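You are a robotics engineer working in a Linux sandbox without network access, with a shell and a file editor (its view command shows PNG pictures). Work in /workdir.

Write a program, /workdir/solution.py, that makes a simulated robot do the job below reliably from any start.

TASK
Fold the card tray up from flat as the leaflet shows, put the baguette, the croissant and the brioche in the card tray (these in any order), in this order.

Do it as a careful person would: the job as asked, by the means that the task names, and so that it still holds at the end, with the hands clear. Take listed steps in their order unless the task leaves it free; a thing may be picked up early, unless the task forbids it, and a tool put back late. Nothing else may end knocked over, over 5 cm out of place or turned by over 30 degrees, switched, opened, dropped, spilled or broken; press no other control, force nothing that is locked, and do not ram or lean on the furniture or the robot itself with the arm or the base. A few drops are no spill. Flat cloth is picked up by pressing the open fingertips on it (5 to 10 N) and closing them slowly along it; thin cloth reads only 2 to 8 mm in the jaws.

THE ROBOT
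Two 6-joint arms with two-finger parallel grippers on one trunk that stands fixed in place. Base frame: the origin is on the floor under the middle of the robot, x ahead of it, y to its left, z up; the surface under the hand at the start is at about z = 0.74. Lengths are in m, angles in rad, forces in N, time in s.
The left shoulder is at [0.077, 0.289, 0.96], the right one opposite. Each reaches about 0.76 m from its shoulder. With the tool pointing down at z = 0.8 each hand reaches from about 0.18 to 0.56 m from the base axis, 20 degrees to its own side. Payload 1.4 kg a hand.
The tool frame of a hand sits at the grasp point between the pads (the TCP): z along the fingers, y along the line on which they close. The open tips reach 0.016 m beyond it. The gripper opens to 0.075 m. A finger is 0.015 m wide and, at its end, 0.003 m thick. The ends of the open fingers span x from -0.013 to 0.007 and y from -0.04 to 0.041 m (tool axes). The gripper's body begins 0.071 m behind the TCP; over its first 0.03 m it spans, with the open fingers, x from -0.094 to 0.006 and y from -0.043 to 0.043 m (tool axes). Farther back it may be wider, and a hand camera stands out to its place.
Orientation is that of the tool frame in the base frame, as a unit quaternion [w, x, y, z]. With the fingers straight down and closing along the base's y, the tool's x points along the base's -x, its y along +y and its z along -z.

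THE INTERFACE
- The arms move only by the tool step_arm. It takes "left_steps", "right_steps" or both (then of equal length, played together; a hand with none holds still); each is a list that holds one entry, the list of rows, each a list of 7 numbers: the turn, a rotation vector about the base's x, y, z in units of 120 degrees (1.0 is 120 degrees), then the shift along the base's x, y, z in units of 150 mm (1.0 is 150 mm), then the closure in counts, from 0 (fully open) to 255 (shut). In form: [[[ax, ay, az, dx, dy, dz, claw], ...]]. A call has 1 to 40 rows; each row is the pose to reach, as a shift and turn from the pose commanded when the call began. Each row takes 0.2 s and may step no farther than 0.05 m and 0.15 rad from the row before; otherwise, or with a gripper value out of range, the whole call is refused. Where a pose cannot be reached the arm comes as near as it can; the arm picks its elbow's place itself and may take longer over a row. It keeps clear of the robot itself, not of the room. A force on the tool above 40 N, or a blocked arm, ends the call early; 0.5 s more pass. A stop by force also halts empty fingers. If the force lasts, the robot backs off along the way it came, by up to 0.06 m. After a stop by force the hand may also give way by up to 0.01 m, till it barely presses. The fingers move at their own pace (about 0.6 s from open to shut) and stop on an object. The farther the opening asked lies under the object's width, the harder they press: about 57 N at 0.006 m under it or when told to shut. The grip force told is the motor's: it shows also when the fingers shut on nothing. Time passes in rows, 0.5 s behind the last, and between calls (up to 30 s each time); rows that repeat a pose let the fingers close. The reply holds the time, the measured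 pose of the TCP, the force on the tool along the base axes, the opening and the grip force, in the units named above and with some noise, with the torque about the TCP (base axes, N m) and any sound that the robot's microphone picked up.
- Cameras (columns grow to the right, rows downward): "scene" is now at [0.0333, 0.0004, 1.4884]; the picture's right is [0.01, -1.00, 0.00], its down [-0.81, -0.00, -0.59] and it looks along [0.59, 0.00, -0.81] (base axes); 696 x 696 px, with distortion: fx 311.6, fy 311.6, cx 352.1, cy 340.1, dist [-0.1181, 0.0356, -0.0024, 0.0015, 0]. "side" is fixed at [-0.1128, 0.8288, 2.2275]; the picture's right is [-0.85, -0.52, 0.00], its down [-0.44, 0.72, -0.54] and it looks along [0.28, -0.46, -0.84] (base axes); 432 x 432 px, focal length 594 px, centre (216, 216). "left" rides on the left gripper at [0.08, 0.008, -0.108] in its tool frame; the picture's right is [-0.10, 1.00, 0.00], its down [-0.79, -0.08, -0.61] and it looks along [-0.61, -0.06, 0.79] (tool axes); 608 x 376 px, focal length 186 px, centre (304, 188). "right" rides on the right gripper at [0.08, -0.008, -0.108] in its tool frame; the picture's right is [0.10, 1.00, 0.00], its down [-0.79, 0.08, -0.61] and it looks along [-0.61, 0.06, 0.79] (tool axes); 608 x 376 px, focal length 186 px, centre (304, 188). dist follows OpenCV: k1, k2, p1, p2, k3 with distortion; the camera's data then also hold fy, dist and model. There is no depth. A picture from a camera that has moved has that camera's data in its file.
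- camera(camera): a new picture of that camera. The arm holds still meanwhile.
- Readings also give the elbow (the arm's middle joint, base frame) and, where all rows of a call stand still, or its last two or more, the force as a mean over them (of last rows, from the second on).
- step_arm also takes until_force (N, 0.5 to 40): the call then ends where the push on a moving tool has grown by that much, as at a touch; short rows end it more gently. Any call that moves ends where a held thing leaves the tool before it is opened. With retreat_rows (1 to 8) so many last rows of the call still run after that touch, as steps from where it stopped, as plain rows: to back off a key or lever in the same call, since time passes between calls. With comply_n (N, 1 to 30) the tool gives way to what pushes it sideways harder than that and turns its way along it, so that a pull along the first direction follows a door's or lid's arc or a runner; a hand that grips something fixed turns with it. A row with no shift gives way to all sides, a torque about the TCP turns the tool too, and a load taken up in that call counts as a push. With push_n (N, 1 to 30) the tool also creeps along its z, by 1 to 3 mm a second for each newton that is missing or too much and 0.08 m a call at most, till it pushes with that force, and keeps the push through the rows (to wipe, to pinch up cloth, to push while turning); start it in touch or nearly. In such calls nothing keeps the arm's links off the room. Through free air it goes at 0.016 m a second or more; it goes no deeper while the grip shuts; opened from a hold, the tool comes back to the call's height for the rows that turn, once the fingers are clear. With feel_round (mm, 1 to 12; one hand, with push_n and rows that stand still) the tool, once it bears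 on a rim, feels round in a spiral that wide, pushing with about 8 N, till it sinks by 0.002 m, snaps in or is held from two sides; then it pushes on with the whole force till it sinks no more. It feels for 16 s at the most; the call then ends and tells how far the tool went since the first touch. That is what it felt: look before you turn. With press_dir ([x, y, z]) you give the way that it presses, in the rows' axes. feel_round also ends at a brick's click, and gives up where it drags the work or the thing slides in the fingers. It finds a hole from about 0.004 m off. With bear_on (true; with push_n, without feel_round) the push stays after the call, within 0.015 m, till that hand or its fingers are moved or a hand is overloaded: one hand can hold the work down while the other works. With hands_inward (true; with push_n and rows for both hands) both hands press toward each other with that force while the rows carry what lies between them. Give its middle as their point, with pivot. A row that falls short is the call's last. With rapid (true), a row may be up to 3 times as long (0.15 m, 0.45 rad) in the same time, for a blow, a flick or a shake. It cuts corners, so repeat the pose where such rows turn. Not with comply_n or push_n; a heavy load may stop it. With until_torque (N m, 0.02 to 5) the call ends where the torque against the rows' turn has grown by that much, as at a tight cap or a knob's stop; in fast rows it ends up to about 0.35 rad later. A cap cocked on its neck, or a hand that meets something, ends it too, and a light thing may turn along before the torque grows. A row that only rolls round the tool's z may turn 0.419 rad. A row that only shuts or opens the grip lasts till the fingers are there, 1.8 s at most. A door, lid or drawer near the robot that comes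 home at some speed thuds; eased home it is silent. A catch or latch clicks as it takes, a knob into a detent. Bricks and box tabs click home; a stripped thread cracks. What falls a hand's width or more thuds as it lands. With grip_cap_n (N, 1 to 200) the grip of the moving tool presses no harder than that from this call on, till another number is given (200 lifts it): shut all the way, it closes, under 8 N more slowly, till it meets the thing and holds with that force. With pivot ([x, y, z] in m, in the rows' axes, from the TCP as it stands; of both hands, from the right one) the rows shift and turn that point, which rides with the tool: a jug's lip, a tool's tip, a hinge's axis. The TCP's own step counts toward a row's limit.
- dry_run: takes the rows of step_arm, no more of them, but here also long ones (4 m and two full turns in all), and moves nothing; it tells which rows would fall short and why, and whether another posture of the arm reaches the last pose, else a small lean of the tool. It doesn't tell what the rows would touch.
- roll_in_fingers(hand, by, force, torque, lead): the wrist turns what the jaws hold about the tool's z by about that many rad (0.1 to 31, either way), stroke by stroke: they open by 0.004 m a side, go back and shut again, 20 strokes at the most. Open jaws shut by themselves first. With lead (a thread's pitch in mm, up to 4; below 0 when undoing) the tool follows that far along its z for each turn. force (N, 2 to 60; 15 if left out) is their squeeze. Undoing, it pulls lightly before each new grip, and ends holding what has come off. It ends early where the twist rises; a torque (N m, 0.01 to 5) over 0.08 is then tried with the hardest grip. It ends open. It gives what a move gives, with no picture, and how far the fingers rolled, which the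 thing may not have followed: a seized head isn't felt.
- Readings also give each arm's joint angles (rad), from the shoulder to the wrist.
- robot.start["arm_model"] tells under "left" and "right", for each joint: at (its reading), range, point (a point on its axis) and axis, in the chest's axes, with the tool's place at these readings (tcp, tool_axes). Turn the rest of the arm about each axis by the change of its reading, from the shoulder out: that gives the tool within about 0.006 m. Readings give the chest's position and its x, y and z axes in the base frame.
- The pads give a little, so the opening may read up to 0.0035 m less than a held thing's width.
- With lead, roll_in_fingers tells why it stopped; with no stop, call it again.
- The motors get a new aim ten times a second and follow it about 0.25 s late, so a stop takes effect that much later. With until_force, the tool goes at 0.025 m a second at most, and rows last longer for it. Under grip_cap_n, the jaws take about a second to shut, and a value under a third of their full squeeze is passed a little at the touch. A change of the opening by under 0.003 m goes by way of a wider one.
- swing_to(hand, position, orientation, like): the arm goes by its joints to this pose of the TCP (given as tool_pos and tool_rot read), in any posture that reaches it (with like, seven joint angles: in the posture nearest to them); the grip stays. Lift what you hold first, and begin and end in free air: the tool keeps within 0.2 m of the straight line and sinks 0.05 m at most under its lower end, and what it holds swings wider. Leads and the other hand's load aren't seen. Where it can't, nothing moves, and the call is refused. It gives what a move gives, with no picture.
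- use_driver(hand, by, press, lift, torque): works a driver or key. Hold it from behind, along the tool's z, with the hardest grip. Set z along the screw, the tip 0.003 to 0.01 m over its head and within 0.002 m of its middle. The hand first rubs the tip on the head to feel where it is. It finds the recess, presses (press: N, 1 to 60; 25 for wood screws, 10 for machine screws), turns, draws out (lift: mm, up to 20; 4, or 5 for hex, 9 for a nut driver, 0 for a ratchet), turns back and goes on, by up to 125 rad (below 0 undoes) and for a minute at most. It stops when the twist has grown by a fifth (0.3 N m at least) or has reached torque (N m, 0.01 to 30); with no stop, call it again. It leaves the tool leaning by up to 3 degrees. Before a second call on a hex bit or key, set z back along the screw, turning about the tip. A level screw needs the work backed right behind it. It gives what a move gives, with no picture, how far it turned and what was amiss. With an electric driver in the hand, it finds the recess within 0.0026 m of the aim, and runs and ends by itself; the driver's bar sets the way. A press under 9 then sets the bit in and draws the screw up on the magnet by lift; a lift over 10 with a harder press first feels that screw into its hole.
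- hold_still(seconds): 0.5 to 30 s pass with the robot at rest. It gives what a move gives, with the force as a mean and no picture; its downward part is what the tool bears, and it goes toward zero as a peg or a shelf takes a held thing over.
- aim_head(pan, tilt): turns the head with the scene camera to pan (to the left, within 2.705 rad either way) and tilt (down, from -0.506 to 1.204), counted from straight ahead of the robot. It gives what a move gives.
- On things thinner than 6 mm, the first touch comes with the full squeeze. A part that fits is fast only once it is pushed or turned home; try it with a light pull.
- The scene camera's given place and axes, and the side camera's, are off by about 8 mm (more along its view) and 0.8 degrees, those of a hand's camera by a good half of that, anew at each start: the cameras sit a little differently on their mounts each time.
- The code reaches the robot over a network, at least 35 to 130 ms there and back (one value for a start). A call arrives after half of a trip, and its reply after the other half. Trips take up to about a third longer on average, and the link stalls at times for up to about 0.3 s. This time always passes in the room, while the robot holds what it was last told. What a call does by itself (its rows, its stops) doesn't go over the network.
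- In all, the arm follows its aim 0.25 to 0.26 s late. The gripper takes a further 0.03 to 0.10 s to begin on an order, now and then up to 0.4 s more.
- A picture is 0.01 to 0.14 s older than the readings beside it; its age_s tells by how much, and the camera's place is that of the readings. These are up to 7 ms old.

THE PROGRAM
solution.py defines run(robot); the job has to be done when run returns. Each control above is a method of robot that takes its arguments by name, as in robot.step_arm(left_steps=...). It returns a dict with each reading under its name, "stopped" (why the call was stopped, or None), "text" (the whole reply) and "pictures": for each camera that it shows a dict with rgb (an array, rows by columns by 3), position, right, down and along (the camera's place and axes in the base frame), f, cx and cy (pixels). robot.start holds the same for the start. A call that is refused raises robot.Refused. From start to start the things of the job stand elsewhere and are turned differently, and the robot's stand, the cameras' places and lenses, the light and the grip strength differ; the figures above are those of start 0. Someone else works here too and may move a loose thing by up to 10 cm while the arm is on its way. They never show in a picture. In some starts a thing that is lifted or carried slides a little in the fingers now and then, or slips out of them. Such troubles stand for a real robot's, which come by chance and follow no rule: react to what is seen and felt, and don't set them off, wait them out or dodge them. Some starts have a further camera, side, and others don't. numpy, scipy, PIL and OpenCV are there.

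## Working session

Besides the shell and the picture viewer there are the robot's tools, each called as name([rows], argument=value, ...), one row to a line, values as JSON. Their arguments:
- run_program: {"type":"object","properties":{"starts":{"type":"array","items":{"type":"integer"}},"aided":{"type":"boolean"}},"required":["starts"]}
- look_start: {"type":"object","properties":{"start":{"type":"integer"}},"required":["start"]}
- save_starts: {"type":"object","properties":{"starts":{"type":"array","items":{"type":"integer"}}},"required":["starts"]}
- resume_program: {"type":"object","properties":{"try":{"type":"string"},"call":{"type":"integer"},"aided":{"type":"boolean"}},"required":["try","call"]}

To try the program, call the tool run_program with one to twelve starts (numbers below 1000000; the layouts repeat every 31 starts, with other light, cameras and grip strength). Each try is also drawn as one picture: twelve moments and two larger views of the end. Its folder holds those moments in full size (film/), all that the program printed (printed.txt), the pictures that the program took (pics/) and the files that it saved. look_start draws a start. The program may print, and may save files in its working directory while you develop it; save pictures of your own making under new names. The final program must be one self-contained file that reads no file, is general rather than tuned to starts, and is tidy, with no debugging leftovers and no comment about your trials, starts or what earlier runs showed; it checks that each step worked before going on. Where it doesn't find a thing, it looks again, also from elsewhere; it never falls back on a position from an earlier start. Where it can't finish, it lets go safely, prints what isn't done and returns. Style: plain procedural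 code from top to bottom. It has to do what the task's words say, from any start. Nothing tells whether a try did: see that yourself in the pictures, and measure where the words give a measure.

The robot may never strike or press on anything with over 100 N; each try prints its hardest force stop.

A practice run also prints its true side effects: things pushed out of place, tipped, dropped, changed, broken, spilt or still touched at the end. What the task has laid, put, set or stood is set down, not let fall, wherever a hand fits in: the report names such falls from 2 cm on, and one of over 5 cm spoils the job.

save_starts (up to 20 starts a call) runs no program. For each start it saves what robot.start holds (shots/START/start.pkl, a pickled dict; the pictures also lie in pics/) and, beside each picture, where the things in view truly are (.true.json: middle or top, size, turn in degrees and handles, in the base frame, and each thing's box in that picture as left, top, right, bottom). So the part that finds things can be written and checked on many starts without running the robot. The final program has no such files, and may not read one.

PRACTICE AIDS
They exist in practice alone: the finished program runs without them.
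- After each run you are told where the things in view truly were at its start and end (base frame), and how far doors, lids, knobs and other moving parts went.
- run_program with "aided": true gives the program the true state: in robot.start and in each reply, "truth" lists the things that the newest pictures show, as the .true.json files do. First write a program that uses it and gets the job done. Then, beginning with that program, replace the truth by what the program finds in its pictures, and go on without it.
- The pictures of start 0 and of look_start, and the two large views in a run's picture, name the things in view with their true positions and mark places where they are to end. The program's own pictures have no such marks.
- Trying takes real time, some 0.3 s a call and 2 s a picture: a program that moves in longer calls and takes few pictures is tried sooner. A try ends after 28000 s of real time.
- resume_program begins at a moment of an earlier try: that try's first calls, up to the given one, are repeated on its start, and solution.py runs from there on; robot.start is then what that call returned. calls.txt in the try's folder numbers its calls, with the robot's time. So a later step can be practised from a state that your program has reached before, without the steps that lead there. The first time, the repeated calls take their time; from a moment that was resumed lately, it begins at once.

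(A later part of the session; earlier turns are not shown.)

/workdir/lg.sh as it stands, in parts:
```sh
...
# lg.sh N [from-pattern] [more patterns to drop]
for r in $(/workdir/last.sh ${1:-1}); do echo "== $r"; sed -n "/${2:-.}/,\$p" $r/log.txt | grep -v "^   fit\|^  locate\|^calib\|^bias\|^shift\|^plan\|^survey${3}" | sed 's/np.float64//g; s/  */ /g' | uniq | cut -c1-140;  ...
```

```bash
cd /workdir && cat src/b_see.py src/b_loc.py src/dbg.py src/m_a.py src/m_w.py
```

```text
# ---------------------------------------------------------------- the tray's shape

# Creases: long walls at v = WALL, ears at u = EAR, end walls at u = END, their tops and inner walls beyond.
WALL, EAR, END, TOP, INNER = 0.0885, 0.1084, 0.1108, 0.1548, 0.1597
HEIGHT, FLAP = 0.0442, 0.0918


def outline(corners, a=1, b=1):
    """Points 4 mm apart round a panel of the flat blank."""
    corners = A(corners) * [a, b]
    sides = [np.linspace(p, q, int(np.linalg.norm(q - p) / 0.004) + 1, endpoint=False)
             for p, q in zip(corners, np.roll(corners, -1, 0))]
    return np.insert(np.vstack(sides), 2, 0.001, axis=1)


def oblong(v0, v1, u0, u1):
    return [(v0, u0), (v1, u0), (v1, u1), (v0, u1)]


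def make_panels():
    """Each panel's outline and its creases (name, axis, side, place), from the outermost to the base."""
    ear = [(0.091, EAR), (0.1311, EAR), (0.1271, 0.168), (0.114, 0.1933), (0.095, 0.1933), (0.091, 0.189)]
    panels = {'base': (outline(oblong(-WALL, WALL, -END, END)), [])}
    for a, b in product((1, -1), repeat=2):
        wall, outer, top = (('wall', a), 0, a, WALL), (('outer', b), 1, b, END), (('top', b), 1, b, TOP)
        panels['slot', a, b] = outline(oblong(0.029, 0.066, 0.1043, 0.1083), a, b), []
        panels['wall', a] = outline(oblong(WALL, WALL + HEIGHT, -EAR, EAR), a), [wall]
        panels['ear', a, b] = outline(ear, a, b), [(('ear', a, b), 1, b, EAR), wall]
        panels['outer', b] = outline(oblong(-0.0895, 0.0895, END, TOP), 1, b), [outer]
        panels['top', b] = outline(oblong(-0.0875, 0.0875, TOP, INNER), 1, b), [top, outer]
        panels['inner', b] = (outline([(-0.087, INNER), (0.087, INNER), (0.0839, 0.2026), (-0.0839, 0.2026)], 1, b),
                              [(('inner', b), 1, b, INNER), top, outer])
    return dict(sorted(panels.items(), key=lambda item: len(item[1][1])))


PANELS = make_panels()


def folded(name, angles):
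    points, creases = PANELS[name][0].copy(), PANELS[name][1]
    for crease, axis, side, place in creases:
        (c, s), out, z = polar(angles.get(crease, 0)), side * points[:, axis] - place, points[:, 2]
        points[:, axis], points[:, 2] = side * (place + c * out - s * z), s * out + c * z
    return points


# ---------------------------------------------------------------- seeing

def camera_pose(c):
    U, _, V = np.linalg.svd(A([c['right'], c['down'], c['along']], float))
    return U @ V, A(c['position'], float)


def project(c, points, pose=None):
    R, t = pose or camera_pose(c)
    X = (A(points) - t) @ R.T
    depth = np.maximum(X[..., 2], 1e-3)
    x, y = np.clip(X[..., 0] / depth, -3, 3), np.clip(X[..., 1] / depth, -3, 3)
    if 'dist' in c:
        k1, k2, p1, p2, k3 = c['dist']
        r2 = x * x + y * y
        g = 1 + r2 * (k1 + r2 * (k2 + r2 * k3))
        x, y = x * g + 2 * p1 * x * y + p2 * (r2 + 2 * x * x), y * g + p1 * (r2 + 2 * y * y) + 2 * p2 * x * y
    return np.stack([c['cx'] + c['f'] * x, c['cy'] + c.get('fy', c['f']) * y], -1)


def sample(image, at, outside=0):
    return map_coordinates(image, [at[..., 1], at[..., 0]], order=1, cval=outside)


def silhouette(c, pose, angles, border=0):
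    """Where the tray should look white. Its outside does not: it takes on the colour of the table."""
    mask, faces = np.zeros(A(c['rgb'].shape[:2]) + 2 * border, np.uint8), []
    for name in PANELS:
        points = folded(name, angles)
        middle = points.mean(0)
        normal = np.cross(points[0] - middle, points[len(points) // 4] - middle)
        steep = abs(normal[2]) < 0.7 * np.linalg.norm(normal)
        outside = steep and (normal[:2] @ middle[:2]) * (normal @ (pose[1] - middle)) > 0
        faces.append((steep / np.linalg.norm(pose[1] - middle), points, int(name[0] != 'slot' and not outside)))
    for _, points, white in sorted(faces, key=lambda face: face[0]):
        cv2.fillPoly(mask, [np.int32((project(c, points, pose) + border) * 16)], white, shift=4)
    return mask.astype(np.float32)


def white_of(rgb, mask):
    inside = rgb[mask > 0].astype(np.float32)
    if len(inside) < 200:
        raise Trouble('the tray is not in view')
    return np.median(inside[inside[:, 2] >= np.percentile(inside[:, 2], 70)], 0)


def warmth(tint):
    return (tint[..., 0] - tint[..., 2]) / (tint[..., 0] + tint[..., 2] + 0.05)


def materials(rgb, white):
    """How much each pixel looks like card and like wood, and a level that steps from the one to the other."""
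    tint = rgb / white
    wood = np.clip((warmth(tint) - 0.07) / 0.08, 0, 1)
    return (1 - wood) * np.clip((tint[..., 2] - 0.3) / 0.15, 0, 1), wood, tint[..., 2] - 0.45 * tint[..., 0]


def slide(c, pose, angles, evidence, reach):
    """The camera's pose, turned so that the tray's silhouette covers the most card and the least wood."""
    mask = cv2.resize(silhouette(c, pose, angles, reach), None, fx=0.5, fy=0.5, interpolation=cv2.INTER_AREA)
    score = cv2.matchTemplate(mask, cv2.resize(evidence, None, fx=0.5, fy=0.5), cv2.TM_CCORR)
    shift = 2 * A(cv2.minMaxLoc(score)[3]) - reach
    return turn_of(A([shift[1], -shift[0], 0]) / c['f'] * 0.8) @ pose[0], pose[1]


def edges(c, pose, angles, wood, level, reach):
    """For the outline points on the silhouette: which they are, where the edge is seen, and its normal."""
    mask = silhouette(c, pose, angles)
    shape = [folded(name, angles) for name in PANELS]
    points, ahead = np.vstack(shape), np.vstack([np.roll(part, -1, 0) for part in shape])
    at, way = project(c, points, pose), project(c, ahead, pose) - project(c, points, pose)
    way /= np.linalg.norm(way, axis=1, keepdims=True) + 1e-9
    normal = way[:, ::-1] * [1, -1]
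    side = np.round(sample(mask, at - 2 * normal, np.nan) - sample(mask, at + 2 * normal, np.nan))
    index = np.nonzero((abs(side) == 1) & ((points - pose[1]) @ pose[0][2] > 0.03))[0]
    at, way, normal = at[index], way[index], normal[index] * side[index, None]
    steps = np.arange(-reach - 1.5, reach + 1.6, 0.5)
    line = at[:, None] + steps[:, None] * normal[:, None]
    profile = sum(sample(level, line + k * way[:, None], np.nan) for k in (-1, 0, 1)) / 3
    drop = np.nan_to_num(profile[:, :-4] - profile[:, 4:]) * (sample(wood, line + normal[:, None])[:, 4:] > 0.4)
    rows, best = np.arange(len(index)), np.clip(drop.argmax(1), 1, drop.shape[1] - 2)
    a, b, d = (drop[rows, best + k] for k in (-1, 0, 1))
    offset = steps[best + 2] + 0.25 * np.clip((a - d) / np.minimum(a - 2 * b + d, -1e-6), -2, 2)
    good = b > 0.08
    return index[good], (at + offset[:, None] * normal)[good], normal[good]


def fit_tray(c, pose, pivot, spread, reach):
    """The camera's pose in the tray frame and the creases' angles, or None.

    The camera may turn about the pivot and shift by about spread.
    """
    card, wood, level = materials(c['rgb'], white_of(c['rgb'], silhouette(c, pose, S.angle)))
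    loose = [name for name, angle in S.angle.items() if name[0] in ('wall', 'ear') and 0 < abs(angle) != 90]

    def guess(x):
        Q = turn_of(x[:3])
        return (pose[0] @ Q.T, pivot + Q @ (pose[1] - pivot) + x[3:6]), {
            **S.angle, **{name: S.angle[name] + change for name, change in zip(loose, x[6:])}}

    def misses(x):
        view, bent = guess(x)
        points = np.vstack([folded(name, bent) for name in PANELS])[index]
        return np.sum((project(c, points, view) - seen) * normal, 1)

    def cost(x):
        miss = misses(x) / softness
        return np.r_[np.sign(miss) * np.sqrt(np.log1p(miss ** 2)), x / scale]

    scale = np.r_[spread, [5] * len(loose)]
    x, view = np.zeros(len(scale)), slide(c, pose, S.angle, np.float32(0.4 * card - wood), reach)
    for width, softness in ((10, 5), (10, 1.7), (7, 1.2), (4, 0.7), (2.5, 0.5)):
        index, seen, normal = edges(c, view, guess(x)[1], wood, level, width)
        x = least_squares(cost, x, x_scale=scale, max_nfev=12).x
        view = guess(x)[0]
    mask = cv2.erode(silhouette(c, *guess(x)), np.ones((5, 5)))
    log('   fit',(abs(misses(x)) < 1).sum(),len(index),round(float((mask * wood).sum() / (mask * card).sum()),3),np.degrees(x[:3]).round(1),(x[3:6]*1000).round(1),x[6:].round())  #D
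    S.dbg=guess(x),seen  #D
    if (abs(misses(x)) < 1).sum() < (120 if 'dist' in c else 40) or (mask * wood).sum() > 0.06 * (mask * card).sum():
        return None
    return guess(x)


def apex(rgb, guess):
    """The pixel at the end of a dark finger that points up in the picture."""
    x, y = int(guess[0]) - 25, int(guess[1]) - 25
    patch = cv2.resize(rgb[y:y + 55, x:x + 50].max(2).astype(np.float32), None, fx=6, fy=6, interpolation=cv2.INTER_CUBIC)
    dark = patch < (np.percentile(patch[-40:], 10) + np.percentile(patch[:90], 50)) / 2
    labels = cv2.connectedComponents(dark.astype(np.uint8))[1]
    rows, columns = np.nonzero(labels == np.bincount(labels[-3], dark[-3]).argmax())
    return A([x, y]) + (A([columns[rows < rows.min() + 9].mean(), rows.min()]) + 0.5) / 6 - 0.5


def calibrate(hand):
    """Finds where the camera sits on the hand from the open fingertips in its pictures."""
    (p, R), shots = S.goal[hand], []
    for offset in (0.014, -0.014, 0):
        go(hand, [target(p + [0, offset, 0], R, 0)], least=3)
        shots.append(picture(hand))
    c, brightest = shots[-1], np.max([shot['rgb'] for shot in shots], 0)
    (p, R), (axes, place) = measured(hand), camera_pose(c)
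    axes, place = axes @ R, R.T @ (place - p)
    tips = A([[0.006, side * (opening(hand) / 2 + 0.002), 0.016] for side in (-1, 1)])
    seen = A([apex(brightest, guess) for guess in project(c, tips, (axes, place))])
    shift = least_squares(lambda x: (project(c, tips, (axes, place + x)) - seen).ravel(), np.zeros(3), x_scale=0.001).x
    log('calib', hand, shift)
    S.eye[hand] = axes, place + shift * (np.linalg.norm(shift) < 0.012)
    return c


def eye_pose(hand):
    """The hand camera's pose in the tray frame."""
    (axes, place), R = S.eye[hand], axes_on_tray(hand)
    return axes @ R.T, tip_on_tray(hand) + R @ (place - TIP)


def covered(hand, places):
    """The share of these places of the tray frame at which the hand's camera sees card."""
    c, pose = picture(hand), eye_pose(hand)
    dump('covered', hand, c)
    card = materials(c['rgb'], white_of(c['rgb'], silhouette(c, pose, S.angle)))[0]
    log('  covered', sample(card, project(c, places, pose)).round(1))
    return sample(card, project(c, places, pose)).mean()


def locate(hand):
    """Finds, with the hand's camera, where the tray lies by this hand's readings and how they tilt the tool."""
    c, spread = (picture(hand), [0.005] * 6) if hand in S.eye else (calibrate(hand), [0.04] * 3 + [0.01] * 3)
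    dump('locate', hand, c)  #D
    fit = fit_tray(c, eye_pose(hand), tip_on_tray(hand), spread, 40)
    if fit is None:
        raise Trouble('the tray is not where it was')
    view = fit[0]
    (p, R), (axes, place), T = measured(hand), S.eye[hand], S.frame[hand][1]
    true = view[0].T @ axes
    S.tilt[hand] = R @ (T @ true).T
    S.frame[hand] = p + R @ TIP - T @ (view[1] + true @ (TIP - place)), T
    log('  locate', hand, S.frame[hand][0], np.degrees(vector_of(S.tilt[hand])).round(1))  #D


# ---------------------------------------------------------------- the table from the head camera

TABLE, CELL, CORNER, CELLS = 0.74, 0.0025, A([1.0, 0.8]), (360, 600)
BOARD = A(oblong(-0.12, 0.12, -0.105, 0.105))


def spot(cell):
    return CORNER - A(cell) * CELL


def top_view(c, z):
    """The picture laid on the level z: rows run toward the robot, columns to its right."""
    places = spot(np.moveaxis(np.indices(CELLS), 0, -1))
    pixels = project(c, np.insert(places, 2, z, axis=2)).astype(np.float32)
    return cv2.remap(c['rgb'], pixels[..., 0], pixels[..., 1], cv2.INTER_LINEAR).astype(np.float32)


def turned(polygon, yaw):
    return polygon @ rz(yaw)[:2, :2].T


def disk(radius):
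    return cv2.getStructuringElement(cv2.MORPH_ELLIPSE, (2 * radius + 1, 2 * radius + 1))


def footprint(angles):
    """The tray's outline from above when it is folded by these angles."""
    return cv2.convexHull(np.float32(np.vstack([folded(name, angles)[:, :2] for name in PANELS])))[:, 0]


def search(value, polygon, yaws, rim):
    """Score, place and turn at which the value just inside the polygon most exceeds that just outside."""
    half, best = int(np.linalg.norm(polygon, axis=1).max() / CELL) + rim + 2, (-np.inf,)
    for yaw in yaws:
        inside = np.zeros((2 * half + 1, 2 * half + 1), np.uint8)
        cv2.fillPoly(inside, [np.int32((half - turned(polygon, yaw)[:, ::-1] / CELL) * 16)], 1, shift=4)
        inner, outer = inside - cv2.erode(inside, disk(rim)), cv2.dilate(inside, disk(rim)) - inside
        score = cv2.filter2D(value, -1, inner / inner.sum() - outer / outer.sum(), borderType=cv2.BORDER_REPLICATE)
        if score.max() > best[0]:
            best = float(score.max()), spot(np.unravel_index(score.argmax(), CELLS)), yaw
    return best


def find_shape(value, polygon):
    yaw = search(value, polygon, range(-90, 90, 6), 5)[2]
    return search(value, polygon, range(yaw - 5, yaw + 6), 3)


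def park(hand):
    p, R = S.goal[hand]
    place = A([0.2, SIDE[hand] * 0.5, 0.92])
    if np.linalg.norm(p - place) > 0.01:
        travel(hand, [target([*p[:2], max(p[2], 0.88)], R), target(place, rz(SIDE[hand] * 30) @ DOWN)])


def survey():
    """Finds the tray, the table's front edge and the bread board, with both hands out of the way."""
    for hand in SIDE:
        park(hand)
    for pan, tilt in ((0, 0), (0.25, 0.1), (-0.25, -0.1), (0, 0.2)):
        if pan or tilt or S.head_turned:
            keep(S.robot.aim_head(pan=pan, tilt=0.94 + tilt))
            S.head_turned = bool(pan or tilt)
        c = picture('scene')
        dump('scene', None, c)
        c['position'] = A(c['position']) + S.bias
        top, (axes, place) = top_view(c, TABLE), camera_pose(c)
        pale = np.clip(np.log((top[..., 2] + 8) / (np.median(top[100:280, 150:450, 2]) + 8)), 0, 0.7)
        _, origin, yaw = find_shape(pale, footprint(S.angle))
        origin, T = np.r_[origin, TABLE], rz(yaw)
        fit = fit_tray(c, (axes @ T, T.T @ (place - origin)), np.zeros(3), [0.002, 0.002, 0.1, 0.03, 0.03, 0.008], 16)
        if fit is not None:
            break
    else:
        raise Trouble('the tray is not to be seen')
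    view, bent = fit
    log('walls', round(bent['wall', -1]), round(bent['wall', 1]))  #D
    T = axes.T @ view[0]
    origin = place - T @ view[1]
    c['position'] += UP * (TABLE + 0.001 - origin[2])
    S.tray = np.r_[origin[:2], TABLE + 0.001], rz(yaw_of(T))
    S.frame = {hand: S.tray for hand in SIDE}
    S.white = white_of(c['rgb'], silhouette(c, view, S.angle))
    wood = np.clip(warmth(top_view(c, TABLE) / S.white), 0, 0.3)[:, 170:470]
    S.edge = spot([np.sort(wood[220:-4] - wood[224:], 1)[:, 120:280].mean(1).argmax() + 221.5, 0])[0]
    top = top_view(c, TABLE + 0.012)
    red = np.log(top[..., 0] + 5)
    dark = np.clip(np.median(red[warmth(top / S.white) > 0.3]) - red, 0.1, 0.6)
    S.board = find_shape(np.float32(dark * (1 + (warmth(top / S.white) > 0.03))), BOARD)[1:]
    log('survey', S.tray[0], round(yaw_of(T), 1), 'edge', round(S.edge, 3), 'board', S.board); ang()
    return c

import pickle
np.set_printoptions(precision=4,suppress=True,linewidth=200)
TRUTH={}; DUMP=[]
LOG=[]
def log(*a):
    if not str(a[0]).startswith('   crease'): LOG.append(' '.join(map(str,a)))
CALLS=[0]
def note(r):
    CALLS[0]+=1
    for t in r.get('truth',[]): TRUTH[t['name']]=t
    std=('t:','left_','right_','chest','head pan','stops so far','left joints allow','right joints allow')
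    x=[l[:160] for l in r.get('text','').split('\n') if l and not l.startswith(std)]
    if x and 'left_tool_pos' in r and not r.get('pictures'): log('  NOTE',*x)
def now(n): return TRUTH.get('card tray '+n,{}).get('now',np.nan)
SH={'front wall':'F','back wall':'B','right front ear':'RFe','right back ear':'RBe','left front ear':'LFe','left back ear':'LBe','right outer wall':'Ro','right wall top':'Rt','right inner wall':'Ri','left outer wall':'Lo','left wall top':'Lt','left inner wall':'Li'}
def ang(tag=''):
    T=TRUTH; t=T.get('card tray')
    if t: log('    #%d'%(CALLS[0]-1),tag,'tray',t['centre'],t['yaw'],'tilt',t['tilt'],' '.join(f"{v}={T['card tray '+k]['now']:.0f}" for k,v in SH.items() if 'card tray '+k in T and abs(T['card tray '+k]['now'])>0.5))
def angs():
    T=TRUTH; t=T.get('card tray')
    return t and ' '.join(f"{v}={T['card tray '+k]['now']:.0f}" for k,v in SH.items() if 'card tray '+k in T and abs(T['card tray '+k]['now']-S.__dict__.setdefault('said',{}).get(k,0))>1.2 and not S.said.update({k:T['card tray '+k]['now']}))
def true_angles(T):
    g=lambda n:T.get('card tray '+n,{}).get('now',0); r={}
    for a,an in((1,'back'),(-1,'front')):
        r['wall',a]=g(an+' wall')
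        for b,bn in((1,'left'),(-1,'right')):
            r['ear',a,b]=g(f'{bn} {an} ear'); r['outer',b]=g(bn+' outer wall'); r['top',b]=g(bn+' wall top'); r['inner',b]=g(bn+' inner wall')
    return r
def trayframe():
    t=TRUTH['card tray']; return A(t['centre']),rz((t['yaw']+180)%180-90)
def where(h,at=TIP): return np.round(tip_on_tray(h,at)*1000,1)
def dump(tag,h,c):
    DUMP.append(dict(tag=tag,hand=h,pic=c,meas={a:measured(a) for a in SIDE},eye=dict(S.eye),frame=dict(getattr(S,'frame',{})),truth=dict(TRUTH),angles=dict(S.angle)))
def flush(): pickle.dump(DUMP,open('dump.pkl','wb')); open('log.txt','w').write('\n'.join(LOG)+'\n')

def resume(robot,walls=(1,-1),ears=(),ends=()):
    begin(robot)
    for h in SIDE: swing(h, measured(h)[0]+0.01*UP, measured(h)[1])
    for a in walls: S.angle['wall',a]=85; S.standing.add(('wall',a))
    for b in ears: S.angle['ear',1,b]=S.angle['ear',-1,b]=85; S.standing.add(('ears',b))
    for b in ends: S.angle.update({(name, b): 90 for name in ('outer', 'top', 'inner')})
    survey(); first_look()
    ang('resumed')
def main(robot):
    begin(robot)
    for hand in SIDE: swing(hand, A([0.2, SIDE[hand] * 0.5, 0.92]), rz(SIDE[hand] * 30) @ DOWN)
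    survey(); first_look()
    x = max(0.385, S.edge + 0.04)
    attempt(shift, max(0.368, S.edge + 0.04), 0.008, 0.01)
    attempt(fold_wall, -1); attempt(shift, x, 0.008, 0.022); attempt(fold_wall, 1); attempt(shift, x, 0.012, 0.025)
    attempt(fold_ears, 'left'); attempt(fold_ears, 'right')
    for hand in ('right','left'):
        try: fold_end(hand)
        except Trouble as e:
            log('TROUBLE',e); back_off(); park('left'); park('right'); picture('scene'); ang()
            b=SIDE[hand]; T=true_angles(TRUTH); k=b*(1 if TRUTH['card tray']['yaw']<0 else -1); S.angle.update({(n,b):T[n,k] for n in ('outer','top','inner')})
        survey()
def main(robot):
    resume(robot,ears=(1,-1))
    for hand in ('right','left'):
        try: fold_end(hand)
        except Trouble as e:
            log('TROUBLE',e); back_off(); picture('scene'); ang()
            b=SIDE[hand]; T=true_angles(TRUTH); S.angle.update({(n,b):T[n,b] for n in ('outer','top','inner')})
        survey()
```

```bash
cd /workdir && for s in 1 2 11; do echo == $s; awk '/KINK|hold/{h=NR} {a[NR]=$0} END{}' runs/074_start$s/log.txt; grep -n "^hold\|TROUBLE\|CLICKS" runs/074_start$s/log.txt | cut -c1-100; done
```

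```text
== 1
31:hold [ 15.6 -92.2   1.2] [3.6, -2.6, 18.0]
76:hold [ 17.7 -92.9   1. ] [2.6, -3.5, 18.3]
121:hold [ -2.7 -31.4   0.8] [2.1, 1.8, 8.9]
147:hold [-1.9 33.1  1.8] [-0.1, -0.3, 7.9]
170:hold [-3.1 51.6  1.6] [2.1, 1.2, 16.4]
239:TROUBLE an end does not roll over
248:hold [ -4.7 -51.    0.9] [2.0, -3.2, 17.5]
323:TROUBLE an end does not roll over
== 2
31:hold [ 17.3 -91.8   1.3] [0.4, -2.4, 18.6]
76:hold [ 19.5 -90.8   1. ] [-2.9, -5.4, 16.9]
112:hold [ -2.6 -31.6   0.2] [2.7, 1.3, 8.8]
138:hold [ 0.4 32.4  1.5] [1.4, 0.2, 8.8]
161:hold [-0.6 32.2  2. ] [0.5, 3.1, 16.9]
230:TROUBLE an end does not roll over
239:hold [ -2.6 -30.4   0.9] [3.9, -2.6, 18.0]
308:TROUBLE an end does not roll over
== 11
31:hold [ 16.1 -91.4  -0.2] [3.0, -1.4, 17.8]
75:hold [ 16.5 -92.1  -1.1] [2.1, -0.3, 18.4]
111:hold [ -1.5 -61.9  -0.4] [1.3, 0.4, 11.0]
137:hold [-0.9 32.2  0. ] [2.4, -0.7, 9.5]
160:hold [-3.7 31.5  0.2] [3.5, 2.5, 17.8]
234:CLICKS 0
236:TROUBLE the tabs of an end have not clicked home
245:hold [ -4.5 -52.7  -1.6] [2.9, -1.5, 18.2]
314:TROUBLE an end does not roll over
```

```bash
cd /workdir && f(){ sed -n "$2,$3p" runs/074_start$1/log.txt | grep -v "^   fit\|^  locate" | sed 's/np.float64//g; s/  */ /g' | cut -c1-120; }; echo ==1; f 1 170 200; echo ...; f 1 248 290; echo ==2; f 2 161 190; echo ...; f 2 239 270
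```

```text
==1
hold [-3.1 51.6 1.6] [2.1, 1.2, 16.4]
 down [105.4 -1.3] [-0.1 -5. ] 0.0 RFe=79
 meet [88.9 -0.1] [-3.7 -4. ] 0.0 
 push [89.2 -0.1] [-6.5 -4.7] 0.0 
 lift [88.3 6.6] [-10.6 1.5] 0.0 Rt=4 Ri=4
 rise [78.5 35.4] [-4.4 1.6] 0.0 Ro=9 Rt=16 Ri=14
 free [100. 75.9] [0.2 3.2] 0.0 Ro=0 Rt=1 Ri=-1
 (89, 2) [82.5 5.4] [-0.1 -0.9] 0.0 
 (83, 10) [79.3 9.1] [0.4 2. ] 0.0 
 (76, 22) [72.9 20.2] [0.1 1.7] 0.0 
 (66, 35) [62.6 33.8] [0.1 1.6] 0.0 
 (50, 47) [45.2 45.2] [0.4 0.7] 0.0 
 (32, 56) [27.4 57.7] [ 0.1 -0.4] 8.0 
 (11, 58) [ 6.2 60.5] [ 0.3 -0.3] 20.1 
 (-7, 56) [-11.3 59.2] [ 0.1 -0.9] 32.0 
 (-19, 51) [-22.1 54.5] [-1.2 -2.4] 44.0 
 (-25, -1, 2) [-25.9 36.7] [-0.8 -3. ] 52.0 
 (31, 2.5) [-20.4 25.8] [ 0.1 -1.6] 50.0 
 (25, 2) [-22.8 22.5] [ 0.8 -0.9] 34.0 
 shut [-4.4 13.2] [ 0.3 -1.9] 1.0 RBe=89
 up [-16.3 84.8] [0.5 3.9] 27.4 RBe=85
 again [111.5 96.6] [0.1 0.9] 0.0 
 (89, 2) [83.5 4.2] [-0.2 -0.5] 0.0 
 (83, 10) [79.3 9.7] [-0. 1.3] 0.0 
 (76, 22) [71.9 21.2] [0.1 1.7] 0.0 
 (66, 35) [62.1 33.2] [0.1 1.4] 0.0 
 (50, 47) [46.7 43.8] [-0.1 -0.3] 0.0 
 (32, 56) [28.1 56.2] [-0.1 -0.6] 8.0 
 (11, 58) [ 6.7 59.6] [-0.5 -1.8] 20.1 
...
hold [ -4.7 -51. 0.9] [2.0, -3.2, 17.5]
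 down [105.1 -0.6] [ 0.1 -5.7] 0.0 
 meet [95.6 -0.8] [-5.8 -1.3] 0.0 
 push [90.7 -0.6] [-8.3 -3.5] 0.0 
 lift [90.5 2.5] [-12.2 4. ] 0.0 Lt=2 Li=2
 rise [76.2 36. ] [-4.7 1.8] 0.0 Lo=4 Lt=26 Li=18
 free [98.2 78.6] [0.2 2.7] 0.0 Lo=0 Lt=8 Li=3
 (89, 2) [88.7 0.8] [-1.4 0.6] 0.0 
 (83, 10) [86.9 6.8] [-2.2 1.4] 0.0 Lt=12 Li=6
 (76, 22) [81.9 19.5] [-2.5 1.3] 0.0 Lo=2 Lt=20 Li=11
 (66, 35) [72.8 34.9] [-3. -0.1] 0.0 Lo=8 Lt=26 Li=16
 (50, 47) [53. 47.] [-2. 1.5] 0.0 Lo=11 Lt=49 Li=18
 (32, 56) [36.7 54.5] [-2.3 1.3] 7.8 Lo=19 Lt=63
 (11, 58) [14.9 55.3] [-2.4 0.3] 19.7 Lo=29 Lt=83
 (-7, 56) [-3.6 54.2] [-2.6 -1.5] 31.6 Lo=44 Lt=89 Li=16
 (-19, 51) [-17.1 53.3] [-2.7 -3.6] 43.5 LFe=88 LBe=85 Lo=54 Lt=91
 (-25, -1, 2) [-18.6 38.1] [-3.6 -4.3] 52.9 F=86 B=85 LFe=86 Lo=36 Lt=52 Li=4
 (31, 2.5) [-15.1 25.8] [-1.4 -2.9] 49.8 LFe=84 LBe=84 Lo=32 Lt=49
 (25, 2) [-6. 24.] [-2.7 -2.5] 34.3 Lo=45
 shut [-4.1 27.5] [-0.5 -6.2] 3.1 F=83 B=80 LFe=90 LBe=90 Lo=90 Lt=1 Li=2
 up [-17.1 86.6] [-0.4 3.6] 27.4 LFe=86 LBe=84 Lo=65 Lt=31 Li=4
 again [109.3 97. ] [0.5 2. ] 0.0 Lo=46
 (89, 2) [86. 0.9] [-0.7 1.2] 0.0 LFe=84
 (83, 10) [78.5 7.3] [-0.3 2.4] 0.0 
 (76, 22) [73.2 21.7] [-0.6 1.3] 0.0 
 (66, 35) [62.2 33.2] [-0.2 2.5] 0.0 
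 (50, 47) [45.8 46.3] [-0.1 2.4] 0.0 
 (32, 56) [28.5 54.7] [-0.3 2.3] 8.0 Lo=54
 (11, 58) [ 9.6 54.5] [-1.1 -0.3] 19.9 LFe=87 LBe=86 Lo=72 Lt=40
 (-7, 56) [-7.1 54.4] [-1.2 -2.4] 32.0 LFe=90 LBe=92 Lo=88 Lt=42
 (-19, 51) [-15.4 51.7] [-2. -4.4] 43.9 LFe=99 LBe=98 Lo=92 Lt=59 Li=7
 (-25, -1, 2) [-20.9 47.3] [-3.9 -9.2] 51.7 B=83 LFe=103 LBe=103 Lt=72 Li=10
 (-20, 2, 4) [-17.6 41.8] [ 0.9 -3.8] 51.9 F=87 B=87 LFe=96 LBe=97 Lt=94
 (-30, -2, 5) [-32.3 33.4] [-0.9 -2.6] 51.9 LFe=90 LBe=90 Lt=102 Li=11
 (31, 2.5) [-31.1 32.4] [ 1.2 -4.4] 50.0 B=86 Lo=90 Li=14
 (25, (2.9)) [-27.1 29. ] [ 1.2 -4.8] 34.2 Li=22
 (25, (4.1)) [-24.4 21.8] [ 1. -4.5] 34.3 Lt=104 Li=33
 shut [-14.3 20.6] [ 1. -4.4] 13.9 Lt=103 Li=57
 up [-17.7 87.2] [0.6 3.4] 27.0 F=86 B=85 LFe=85 LBe=84 Lo=51 Lt=59 Li=29
 again [111.8 100.4] [ 0.2 -0. ] 0.0 
 (89, 2) [87.5 1. ] [-1.1 0.6] 0.0 
==2
hold [-0.6 32.2 2. ] [0.5, 3.1, 16.9]
 down [108.3 -0.4] [-0.5 -6. ] 0.0 LBe=80
 meet [94.3 0. ] [-4.1 -4.7] 0.0 
 push [89.1 0.3] [-7.5 -4.4] 0.0 
 lift [88.7 4.7] [-10.6 2.1] 0.0 Lt=2 Li=2
 rise [47.8 39.7] [ 0.3 -0.1] 0.0 Lt=-1 Li=-1
 free [94.7 76.8] [0.3 3.1] 0.0 
 (89, 2) [82.3 5.1] [ 0.3 -0.2] 0.0 
 (83, 10) [80.4 7.3] [0.5 2.3] 0.0 
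 (76, 22) [73.4 18.9] [0.7 2.1] 0.0 
 (66, 35) [62.6 33.2] [0.5 1.8] 0.0 
 (50, 47) [43.9 48.1] [0.5 0.4] 0.0 
 (32, 56) [25.1 59.9] [-0.1 -0.7] 8.0 
 (11, 58) [ 5.5 61.5] [ 0.1 -0.6] 19.8 
 (-7, 56) [-11.5 59.5] [ 0.2 -0.4] 32.0 
 (-19, 51) [-23. 54.] [-1.3 -1.8] 44.2 
 (-25, -1, 2) [-25. 35.1] [-0.8 -2.8] 51.8 
 (31, 2.5) [-17. 21.7] [-0.4 -1.2] 49.9 
 (25, 2) [-21.4 20.2] [ 0.7 -0.5] 33.9 
 shut [-3.6 11.8] [ 0.8 -1.2] 1.0 LFe=89
 up [-15.7 84.5] [0.5 3.4] 26.9 LFe=82 LBe=77
 again [112.5 95.4] [-0.2 1.9] 0.0 
 (89, 2) [81. 6.6] [ 0.1 -0.7] 0.0 
 (83, 10) [78.1 10.6] [0.2 1.5] 0.0 
 (76, 22) [73. 19.1] [0.8 2.7] 0.0 
 (66, 35) [61.8 31.8] [0.8 2.5] 0.0 
 (50, 47) [44.2 46.3] [0.6 0.8] 0.0 
 (32, 56) [24.8 61.5] [-0.1 -1.7] 8.0 
...
hold [ -2.6 -30.4 0.9] [3.9, -2.6, 18.0]
 down [104.9 0. ] [ 0.2 -6.4] 0.0 
 meet [96.1 -0.7] [-5.8 -2.1] 0.0 
 push [90.7 -0.8] [-8.2 -2.2] 0.0 
 lift [90.3 2.6] [-12.2 4. ] 0.0 Rt=2 Ri=2
 rise [76.8 35.7] [-4.8 1.9] 0.0 Ro=4 Rt=26 Ri=16
 free [97.7 77.8] [0.2 3.4] 0.0 Ro=0 Rt=8 Ri=1
 (89, 2) [89. 2.4] [-1.4 -0.1] 0.0 
 (83, 10) [87.4 7. ] [-2.3 0.7] 0.0 Rt=10 Ri=3
 (76, 22) [83.2 20.1] [-3. 0.2] 0.0 Ro=4 Rt=17 Ri=8
 (66, 35) [75. 33.7] [-3.5 0. ] 0.0 Ro=7 Rt=25 Ri=14
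 (50, 47) [54.8 46.5] [-2.6 0.6] 0.0 Rt=53 Ri=16
 (32, 56) [36. 53.6] [-2.3 1.5] 8.0 Ro=14 Rt=71
 (11, 58) [14.3 52.7] [-2. 1.4] 19.8 Ro=8 Rt=95 Ri=10
 (-7, 56) [-6.3 53.1] [-1.5 1.1] 32.0 Ro=6 Rt=98 Ri=11
 (-19, 51) [-16.4 51.2] [-2.6 -2.8] 44.2 Rt=100
 (-25, -1, 2) [-22.7 39.2] [-2.5 -4.8] 52.2 Ro=-0 Rt=113
 (31, 2.5) [-18.6 29.3] [-1.5 -5.3] 49.9 Rt=116 Ri=9
 (25, 2) [-9.7 18.3] [-1.9 0.8] 33.9 RFe=86 RBe=85 Ro=4 Rt=130 Ri=11
 shut [ 0.2 17.4] [-2.1 -5.1] 15.4 Ro=-0 Rt=141 Ri=6
 up [-17.3 88.9] [-0.4 2.8] 27.5 RFe=83 RBe=82 Ro=3 Rt=78 Ri=4
 again [111. 100.8] [ 0.3 -0.2] 0.0 
 (89, 2) [90.3 2. ] [-1.7 -0. ] 0.0 
 (83, 10) [76.1 6.5] [-0. 2.] 0.0 
 (76, 22) [69.7 18.6] [0. 2.2] 0.0 
 (66, 35) [62.2 33.3] [-0.6 0.9] 0.0 
 (50, 47) [46. 45.1] [-0.6 1. ] 0.0 Rt=79
 (32, 56) [28.3 53.6] [-0.5 1.6] 8.0 Rt=91
 (11, 58) [ 8.5 52.5] [-0.7 1. ] 20.2 Rt=101 Ri=5
 (-7, 56) [-8.9 52.4] [-0.8 1.2] 32.0 Ro=5 Rt=109
```

```bash
cd /workdir && f(){ sed -n "$2,$3p" runs/074_start$1/log.txt | grep -v "^   fit\|^  locate" | sed 's/np.float64//g; s/  */ /g' | cut -c1-120; }; echo ==11; f 11 160 270
```

```text
==11
hold [-3.7 31.5 0.2] [3.5, 2.5, 17.8]
 down [108.6 -1.4] [-0.8 -5.2] 0.0 RFe=78
 meet [92.3 -0.4] [-3.9 -4.1] 0.0 
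 push [88.4 0.1] [-7.3 -3.4] 0.0 
 lift [87.7 5.2] [-10.4 2.3] 0.0 Ri=3
 rise [78.3 34.2] [-3.6 1. ] 0.0 Ro=8 Rt=16 Ri=14
 free [96.8 78.8] [0.4 2.2] 0.0 Ro=1 Rt=1 Ri=0
 (89, 2) [89.8 4.2] [-0.6 -0.8] 0.0 
 (83, 10) [89.1 7.1] [-1.2 0.2] 0.0 
 (76, 22) [87.6 13.8] [-1.8 2.1] 0.0 Ro=3 Rt=4 Ri=3
 (66, 35) [84.6 25.2] [-3.5 0.5] 0.0 Ro=6 Rt=9 Ri=7
 (50, 47) [76.3 35.6] [-5.9 -2.2] 0.0 Ro=4 Rt=21 Ri=17
 (32, 56) [41.7 53.3] [-2.3 -0.2] 7.8 Ro=9 Rt=28 Ri=60
 (11, 58) [ 9.8 59.7] [-0.3 -0.5] 19.9 Ro=0 Rt=10 Ri=35
 (-7, 56) [-9.8 58. ] [-0.3 -0.4] 31.9 
 (-19, 51) [-23.8 56. ] [-0.7 -1.1] 44.0 
 (-25, -1, 2) [-24.8 33.6] [-0.9 -1.9] 51.8 
 (31, 2.5) [-18.7 22.7] [-0.2 -1. ] 50.4 
 (25, 2) [-23.1 21. ] [ 0.5 -1. ] 34.4 
 shut [-4.1 12. ] [ 0.7 -1.5] 1.1 RBe=89
 up [-16.5 84.5] [1. 3.2] 27.4 B=84 RBe=85
 again [111.7 96.5] [-0.3 0.9] 0.0 
 (89, 2) [87.7 4.9] [-0.5 -0.8] 0.0 
 (83, 10) [79.7 10.1] [0. 1.] 0.0 
 (76, 22) [73.9 18.9] [0.2 1.5] 0.0 Ro=2 Rt=11 Ri=37
 (66, 35) [64.6 31.1] [0.2 1.7] 0.0 Ro=7 Rt=14 Ri=44
 (50, 47) [50.1 42.9] [-0.4 -0.1] 0.0 Ro=13 Rt=18 Ri=54
 (32, 56) [36.5 53.9] [-1.2 -1.3] 7.8 Ro=26 Rt=20 Ri=59
 (11, 58) [15.8 57.4] [-2. -2.7] 19.6 F=83 Ro=36 Rt=25 Ri=76
 (-7, 56) [-4.9 59.4] [-1.6 -2.3] 31.6 F=81 RFe=82 Ro=56 Ri=78
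 (-19, 51) [-20.7 57.1] [-2.6 -3. ] 43.7 RFe=88 RBe=87 Ro=70
 (-25, -1, 2) [-29. 41.4] [-0.9 -3.7] 51.5 F=85 RBe=89 Ro=81 Ri=98
 (-20, 2, 4) [-25.5 39.2] [ 3.2 -1.2] 51.8 B=85 Rt=23 Ri=105
 (31, 2.5) [-28.2 37. ] [-0.1 -5.2] 50.4 Ro=82
 (31, (4.3)) [-26.4 36.1] [-0. -7.2] 50.4 Ri=106
 (31, (5.8)) [-33.6 28. ] [ 1.4 -5.8] 50.4 Rt=19 Ri=109
 (25, (4.9)) [-31.2 19.6] [ 2.7 -3.4] 35.0 Ro=84 Rt=8 Ri=122
 shut [-29.1 15.7] [ 1.9 -2.3] 33.3 Ro=86 Rt=2 Ri=130
 up [-17.3 87.6] [0.4 2.4] 26.6 RFe=84 RBe=85 Ro=48 Rt=8 Ri=60
 again [111.5 96. ] [-0.2 1.1] 0.0 
 (89, 2) [90.3 4. ] [-0.9 -1.3] 0.0 
 (83, 10) [79.4 9.6] [0.4 1.5] 0.0 
 (76, 22) [72.1 19.6] [0.9 2.3] 0.0 
 (66, 35) [61.3 33.2] [0.5 1.9] 0.0 
 (50, 47) [46. 43.9] [0.2 0.4] 0.0 
 (32, 56) [27.2 56.3] [-0.5 -1.1] 8.1 Ro=50 Ri=64
 (11, 58) [ 9. 57.] [-1.1 -1.7] 19.9 RFe=86 RBe=86 Ro=65 Rt=11 Ri=81
 (-7, 56) [-8.4 56.9] [-1.1 -1.7] 31.9 F=84 B=84 Ro=73 Rt=13 Ri=88
 (-19, 51) [-23. 56.4] [-1.5 -1.9] 44.0 Ro=70 Ri=94
 (-25, -1, 2) [-24.1 34.5] [-1.4 -2.5] 51.8 RFe=82 RBe=85 Ro=48 Rt=11 Ri=74
 (31, 2.5) [-18.7 23. ] [-0.3 -1.4] 49.6 
 (25, 2) [-15.5 19. ] [-0.6 -1.4] 33.9 F=82 RFe=85 Ro=64 Ri=66
 shut [-3.2 17.4] [-0.1 -3.3] 3.1 B=82 RFe=90 RBe=90 Ro=90 Rt=0 Ri=9
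 up [-16.5 85.2] [0. 2.5] 27.4 RFe=84 RBe=85 Ro=60 Rt=8 Ri=40
 again [112.5 96.3] [-0.2 1.2] 0.0 Ro=50
 (89, 2) [90.5 4.2] [-1. -1.7] 0.0 RFe=82
 (83, 10) [79.6 9.6] [0.5 1.6] 0.0 
 (76, 22) [73.2 20. ] [0.4 1.6] 0.0 
 (66, 35) [61.9 33.3] [0.5 1.9] 0.0 
 (50, 47) [46.3 45.5] [0.2 0.5] 0.0 
 (32, 56) [28.6 59.5] [-1. -1.7] 8.1 RFe=83 Ro=56
 (11, 58) [10.1 61.4] [-1.3 -2.1] 19.9 RFe=87 RBe=87 Ro=74 Ri=48
 (-7, 56) [-8.3 60.8] [-1.2 -2. ] 31.9 RFe=90 RBe=90 Ro=90 Rt=10 Ri=55
 (-19, 51) [-21.4 56.2] [-2.1 -2.6] 44.0 Rt=15 Ri=75
 (-25, -1, 2) [-28.1 41.6] [-1.1 -3.6] 51.8 Rt=18 Ri=100
 (-20, 2, 4) [-21.5 36. ] [ 2.9 -0.6] 52.1 Rt=21 Ri=110
 (31, 2.5) [-26.5 31.6] [ 0.2 -3.4] 50.4 Ri=113
 (25, (2.7)) [-29.3 24.4] [ 1.5 -2.3] 34.2 F=83 Ro=89 Rt=20 Ri=116
 shut [-4.8 18.8] [-0.1 -3.7] 5.3 F=84 B=84 Ro=91 Rt=52 Ri=128
 pressed [-4.9 16.6] [ -0.5 -15.9] 5.9 Rt=55 Ri=125
 up [-16.5 86.4] [0.2 2. ] 26.9 RFe=84 RBe=85 Ro=52 Rt=29 Ri=70
ridge [ -2.8 -107.4 43.5] F=87 B=87 RFe=86 Ro=48 Rt=32 Ri=89
CLICKS 0
 #295 tray [0.391, 0.127, 0.741] -93.0 tilt 0 F=86 B=86 RFe=85 RBe=85 LFe=47 LBe=82 Ro=48 Rt=29 Ri=70
TROUBLE the tabs of an end have not clicked home
 #300 tray [0.391, 0.127, 0.741] -93.0 tilt 0 F=86 B=86 RFe=85 RBe=85 LFe=47 LBe=82 Ro=48 Rt=29 Ri=70
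walls 87 88
survey [0.3903 0.1252 0.741 ] -3.2 edge 0.201 board (array([ 0.3725, -0.235 ]), 29)
 #301 tray [0.391, 0.127, 0.741] -93.0 tilt 0 F=86 B=86 RFe=85 RBe=85 LFe=47 LBe=82 Ro=48 Rt=29 Ri=70
plan 0.31 [ 0. -0.05 0.001] [15. 0. 0.]
hold [ -4.5 -52.7 -1.6] [2.9, -1.5, 18.2]
 down [105.4 -0.8] [ 0.2 -5.7] 0.0 Rt=29 Ri=70
 meet [97.8 -0.3] [-5.3 -2.1] 0.0 
 push [88.4 -1. ] [-7.8 -5.9] 0.0 
 lift [88.3 3.1] [-10.7 3.8] 0.0 Lt=2 Li=2
 rise [77.8 35. ] [-4. 2.4] 0.0 F=80 RFe=79 Lo=9 Lt=15 Li=15
 free [96.7 77.3] [-0.1 3.1] 0.0 F=77 Ri=68 Lo=0 Lt=0 Li=-1
 (89, 2) [89.1 -0.1] [-1.4 1.2] 0.0 
 (83, 10) [76.9 7.9] [-0.1 2. ] 0.0 
 (76, 22) [70.9 20.9] [-0.1 2.5] 0.0 
 (66, 35) [60.1 33.3] [0.2 3. ] 0.0 
 (50, 47) [44.3 44.8] [-0.1 1.6] 0.0 
 (32, 56) [27. 53.6] [-0.2 2. ] 8.1 
 (11, 58) [ 6.8 55.1] [0.2 1.3] 19.9 
 (-7, 56) [-10.6 53.2] [-0.3 -0.8] 31.9 
 (-19, 51) [-23.1 53.4] [-0.5 -2.7] 44.0 
 (-25, -1, 2) [-27.7 36.1] [-0.4 -2.3] 52.1 
 (31, 2.5) [-22.7 27. ] [-0.3 -2.6] 50.1 
 (25, 2) [-23.5 23.7] [ 0.4 -1.5] 33.9 
 shut [-8.1 15.8] [ 0.7 -2. ] 1.1 LBe=89
 up [-17.2 88.6] [-0.1 2.5] 27.4 LBe=83
 again [109.4 101.2] [ 0.1 -0.9] 0.0 
 (89, 2) [89.4 -0.2] [-1.5 0.8] 0.0 
 (83, 10) [77.5 6.9] [-0.2 2.1] 0.0 
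```

```bash
cd /workdir && ls runs | tail -12; grep -v "^   fit\|^  locate" runs/073*/log.txt | sed 's/np.float64//g; s/  */ /g' | cut -c1-130 | tail -62
```

```text
069_start11
069_start2
069_start7
070_start1
071_start20
072_start20
073_start20
074_start1
074_start11
074_start2
074_start24
074_start7
 (76, 22, (-1.0), (-0.8)) [76.3 16.9] [0.1 1.7] 0.0 Ro=3 Rt=8 Ri=34
 (66, 36, (-1.0), (0.5)) [65.7 31.7] [0.1 2. ] 0.0 Ro=10 Rt=11 Ri=42
 (50, 49, (-1.0), (1.6)) [49.6 44.7] [-0.3 0.2] 0.0 Ro=18 Rt=14 Ri=51
 (32, 59, (-0.9), (2.7)) [33.4 59.2] [-0.9 0.3] 7.9 Ro=35 Ri=53
 (11, 62, (-1.1), (2.6)) [ 9.2 72.1] [-1. -1.] 19.8 Ro=53
 (-7, 58, (-0.9), (0.1)) [-7.7 64.1] [-1.7 -3. ] 31.7 RFe=83 RBe=84 Ro=57 Rt=18 Ri=70
 (-20, 51, (-0.8), (-1.4)) [-20. 53.7] [-1.7 -3.6] 43.6 RFe=85 RBe=85 Ro=64 Ri=85
 (-28, 42, (-0.8), (-2.1)) [-17.9 36. ] [-2.5 -3.2] 54.7 RFe=81 RBe=82 Ro=36 Rt=6 Ri=41
 (-30, 33, (-1.8), (-0.6)) [-27.1 35.4] [-1.7 -2.2] 54.7 Ro=48
 (-28, 27, (-2.1), (-1.2)) [-28.6 30.9] [-1.2 -2.8] 46.1 F=80 RFe=84 RBe=85 Ro=63
 (-25, 23, (-2.1), (-2.2)) [-28.4 22.6] [-0.6 -1.7] 33.1 RFe=88 RBe=88 Ro=81
 shut [-3.2 20. ] [-0.4 -2.5] 3.2 RFe=90 RBe=90 Ro=90 Rt=-2 Ri=9
 eased [-3.6 20. ] [-0.3 -1.5] 3.6 
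 pressed [-2.4 14.7] [ -0.6 -16.4] 4.0 Rt=-0
 open [-10.4 11.5] [-0.2 -1.3] 24.8 RFe=86 RBe=86 Ro=70 Rt=4 Ri=24
 up [-10.4 78.8] [0. 3.] 24.8 Ro=66 Rt=5 Ri=30
ridge [ -17.1 -115.2 9.8] RFe=78 RBe=81 Ro=35 Ri=31
CLICKS 0
 #64 tray [0.39, 0.101, 0.741] -92.0 tilt 0 F=80 B=82 RFe=71 RBe=81 LFe=85 LBe=83 Ro=19 Rt=6 Ri=31
TROUBLE the tabs of an end have not clicked home
 #67 tray [0.39, 0.101, 0.741] -92.0 tilt 0 F=80 B=82 RFe=71 RBe=81 LFe=85 LBe=83 Ro=19 Rt=6 Ri=31
walls 80 83
survey [0.3871 0.0999 0.741 ] -1.5 edge 0.199 board (array([ 0.4875, -0.2975]), -8)
 #70 tray [0.39, 0.101, 0.741] -92.0 tilt 0 F=80 B=82 RFe=71 RBe=81 LFe=85 LBe=82 Ro=19 Rt=6 Ri=31
plan 0.26 [ 0. -0.03 0.001] [25. 0. 0.]
hold [ -2. -32.3 0.8] [2.9, -2.5, 18.3]
 down [106.7 -0.9] [ 0.3 -5.4] 0.0 RFe=71 Ro=19
 meet [93.3 -0.5] [-5.3 -2.1] 0.0 
 push [89.1 -0.6] [-7.9 -3.3] 0.0 
 lift [89.1 4.6] [-10.7 2.4] 0.0 Lt=3 Li=4
 rise [63. 40.4] [-4.1 1.2] 0.0 Lt=22 Li=45
 free [99.5 79.3] [0. 2.3] 0.0 Lt=6 Li=18
 (89, 2, (-2.0), (0.0)) [84. 0.9] [-1.2 0.9] 0.0 
 (83, 10, (-1.5), (0.3)) [80. 9.1] [-1.2 0.9] 0.0 Lt=10 Li=24
 (76, 22, (-1.2), (0.5)) [73.5 20.9] [-0.8 2.3] 0.0 Lo=6 Lt=12 Li=29
 (66, 36, (-1.0), (0.8)) [64.9 34.4] [-0.8 2.8] 0.0 Lo=13 Lt=15 Li=33
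 (50, 49, (-0.8), (1.2)) [49.4 48.2] [-0.9 2.6] 0.0 Lo=24 Lt=18 Li=37
 (32, 59, (-0.8), (1.4)) [34.9 59.1] [-0.8 1.1] 7.9 Lo=38
 (11, 62, (-1.1), (1.4)) [11.7 64. ] [-2. -0.1] 19.8 LBe=84 Lo=61
 (-7, 58, (-1.2), (0.9)) [-11.4 63.6] [-1.4 -3. ] 31.7 LFe=89 LBe=89 Lo=85 Lt=15 Li=32
 (-20, 51, (-0.7), (-0.5)) [-23.2 55.6] [-0.8 -5.1] 43.6 LFe=92 LBe=93 Lo=91 Lt=24 Li=46
 (-28, 42, (-0.4), (-1.7)) [-29. 48.3] [-1.3 -7.4] 54.7 LFe=106 LBe=108 Lo=93 Lt=35 Li=53
 (-28, 42, (-0.3), (-3.3)) [-28.5 47.3] [-1. -8.4] 54.7 F=82 Lt=38
 (-28, 42, (-0.2), (-4.6)) [-28.6 47. ] [-0.8 -8. ] 54.7 
 (-30, 33, (-0.2), (-5.8)) [-28.9 45.7] [ -2.5 -17.8] 54.7 Lt=41
 (-30, 33, (-0.3), (-8.3)) [-29. 44.4] [ -2.5 -19.5] 54.7 F=84 B=84 Lt=44
 (-30, 33, (-0.4), (-10.8)) [-28.7 43.1] [ -2.5 -21. ] 54.7 F=85 B=86 Ro=17 Lt=49
 (-30, 33, (-0.5), (-13.3)) [-29.4 13.1] [ 1.1 -3.8] 54.7 B=88 LFe=89 LBe=90 Lo=88 Lt=78 Li=71
 (-28, 27, (-0.6), (-9.3)) [-30.2 13.3] [ 1. -2.3] 46.1 Li=69
 (-25, 23, (-0.4), (-5.9)) [-30.9 16.8] [ 1.4 -1.9] 33.1 Lt=75 Li=68
 shut [-6.3 15. ] [ 0.5 -3. ] 5.8 Lo=90 Lt=72 Li=108
 eased [-8.5 15.2] [-0.2 -1.2] 6.1 
 pressed [-6.1 5.9] [ 0.6 -14.5] 6.5 Lt=80 Li=101
 open [-15.3 2.4] [0.1 0.7] 25.2 
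 up [-15.2 73.2] [-0.1 2.9] 25.2 
 NOTE heard: click, click
ridge [ -1.8 109.3 45.8] Lt=89 Li=90
CLICKS 2
 #123 tray [0.39, 0.102, 0.741] -92.0 tilt 0 F=85 B=87 RFe=71 RBe=81 LFe=90 LBe=90 Ro=17 Rt=6 Ri=31 Lo=89 Lt=89 Li=90
walls 86 89
survey [0.3835 0.1006 0.741 ] -1.4 edge 0.196 board (array([ 0.4825, -0.295 ]), -8)
 #126 tray [0.39, 0.102, 0.741] -92.0 tilt 0 F=85 B=87 RFe=71 RBe=81 LFe=90 LBe=90 Ro=17 Rt=6 Ri=31 Lo=89 Lt=89 Li=90
```

```bash
cd /workdir && python3 -c "
import json
d=json.load(open('shots/0/pics/000_scene.true.json'))
for t in (d if isinstance(d,list) else d.get('things',d)):
    if 'tray' in t['name'] and ('right' in t['name'] or t['name']=='card tray'): print(t)
" | cut -c1-420; ls runs/074_start1/pics | tail -12
```

```text
{'name': 'card tray', 'centre': [0.397, 0.194, 0.741], 'size': [0.221, 0.177, 0.002], 'yaw': -101.0, 'tilt': 0, 'foot_top_z': [0.74, 0.742], 'box': [220, 358, 317, 433]}
{'name': 'card tray right front ear', 'centre': [0.263, 0.069, 0.741], 'handles': [[0.26, 0.032, 0.741]], 'moves': 'turns', 'axis': [-0.98, 0.19, 0.0], 'pivot': [0.268, 0.108, 0.741], 'now': 0.0, 'shut_open': [90.0, 0.0], 'box': [298, 434, 336, 454]}
{'name': 'card tray right outer wall', 'centre': [0.373, 0.064, 0.741], 'moves': 'turns', 'axis': [-0.98, 0.19, 0.0], 'pivot': [0.377, 0.085, 0.741], 'now': 0.0, 'shut_open': [90.0, 0.0], 'box': [304, 372, 338, 438]}
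{'name': 'card tray right wall top', 'centre': [0.368, 0.04, 0.741], 'moves': 'turns', 'axis': [-0.98, 0.19, 0.0], 'pivot': [0.368, 0.042, 0.741], 'now': 0.0, 'shut_open': [90.0, 0.0], 'box': [321, 376, 339, 436]}
{'name': 'card tray right inner wall', 'centre': [0.364, 0.016, 0.741], 'handles': [[0.361, 0.003, 0.741]], 'moves': 'turns', 'axis': [-0.98, 0.19, 0.0], 'pivot': [0.368, 0.037, 0.741], 'now': 0.0, 'shut_open': [90.0, 0.0], 'box': [323, 376, 354, 439]}
{'name': 'card tray right back ear', 'centre': [0.477, 0.028, 0.741], 'handles': [[0.466, -0.007, 0.741]], 'moves': 'turns', 'axis': [-0.98, 0.19, 0.0], 'pivot': [0.486, 0.067, 0.741], 'now': 0.0, 'shut_open': [90.0, 0.0], 'box': [325, 360, 352, 377]}
361_scene.json
361_scene.png
362_scene.json
362_scene.png
367_right.json
367_right.png
373_left.json
373_left.png
468_scene.json
468_scene.png
469_scene.json
469_scene.png
```

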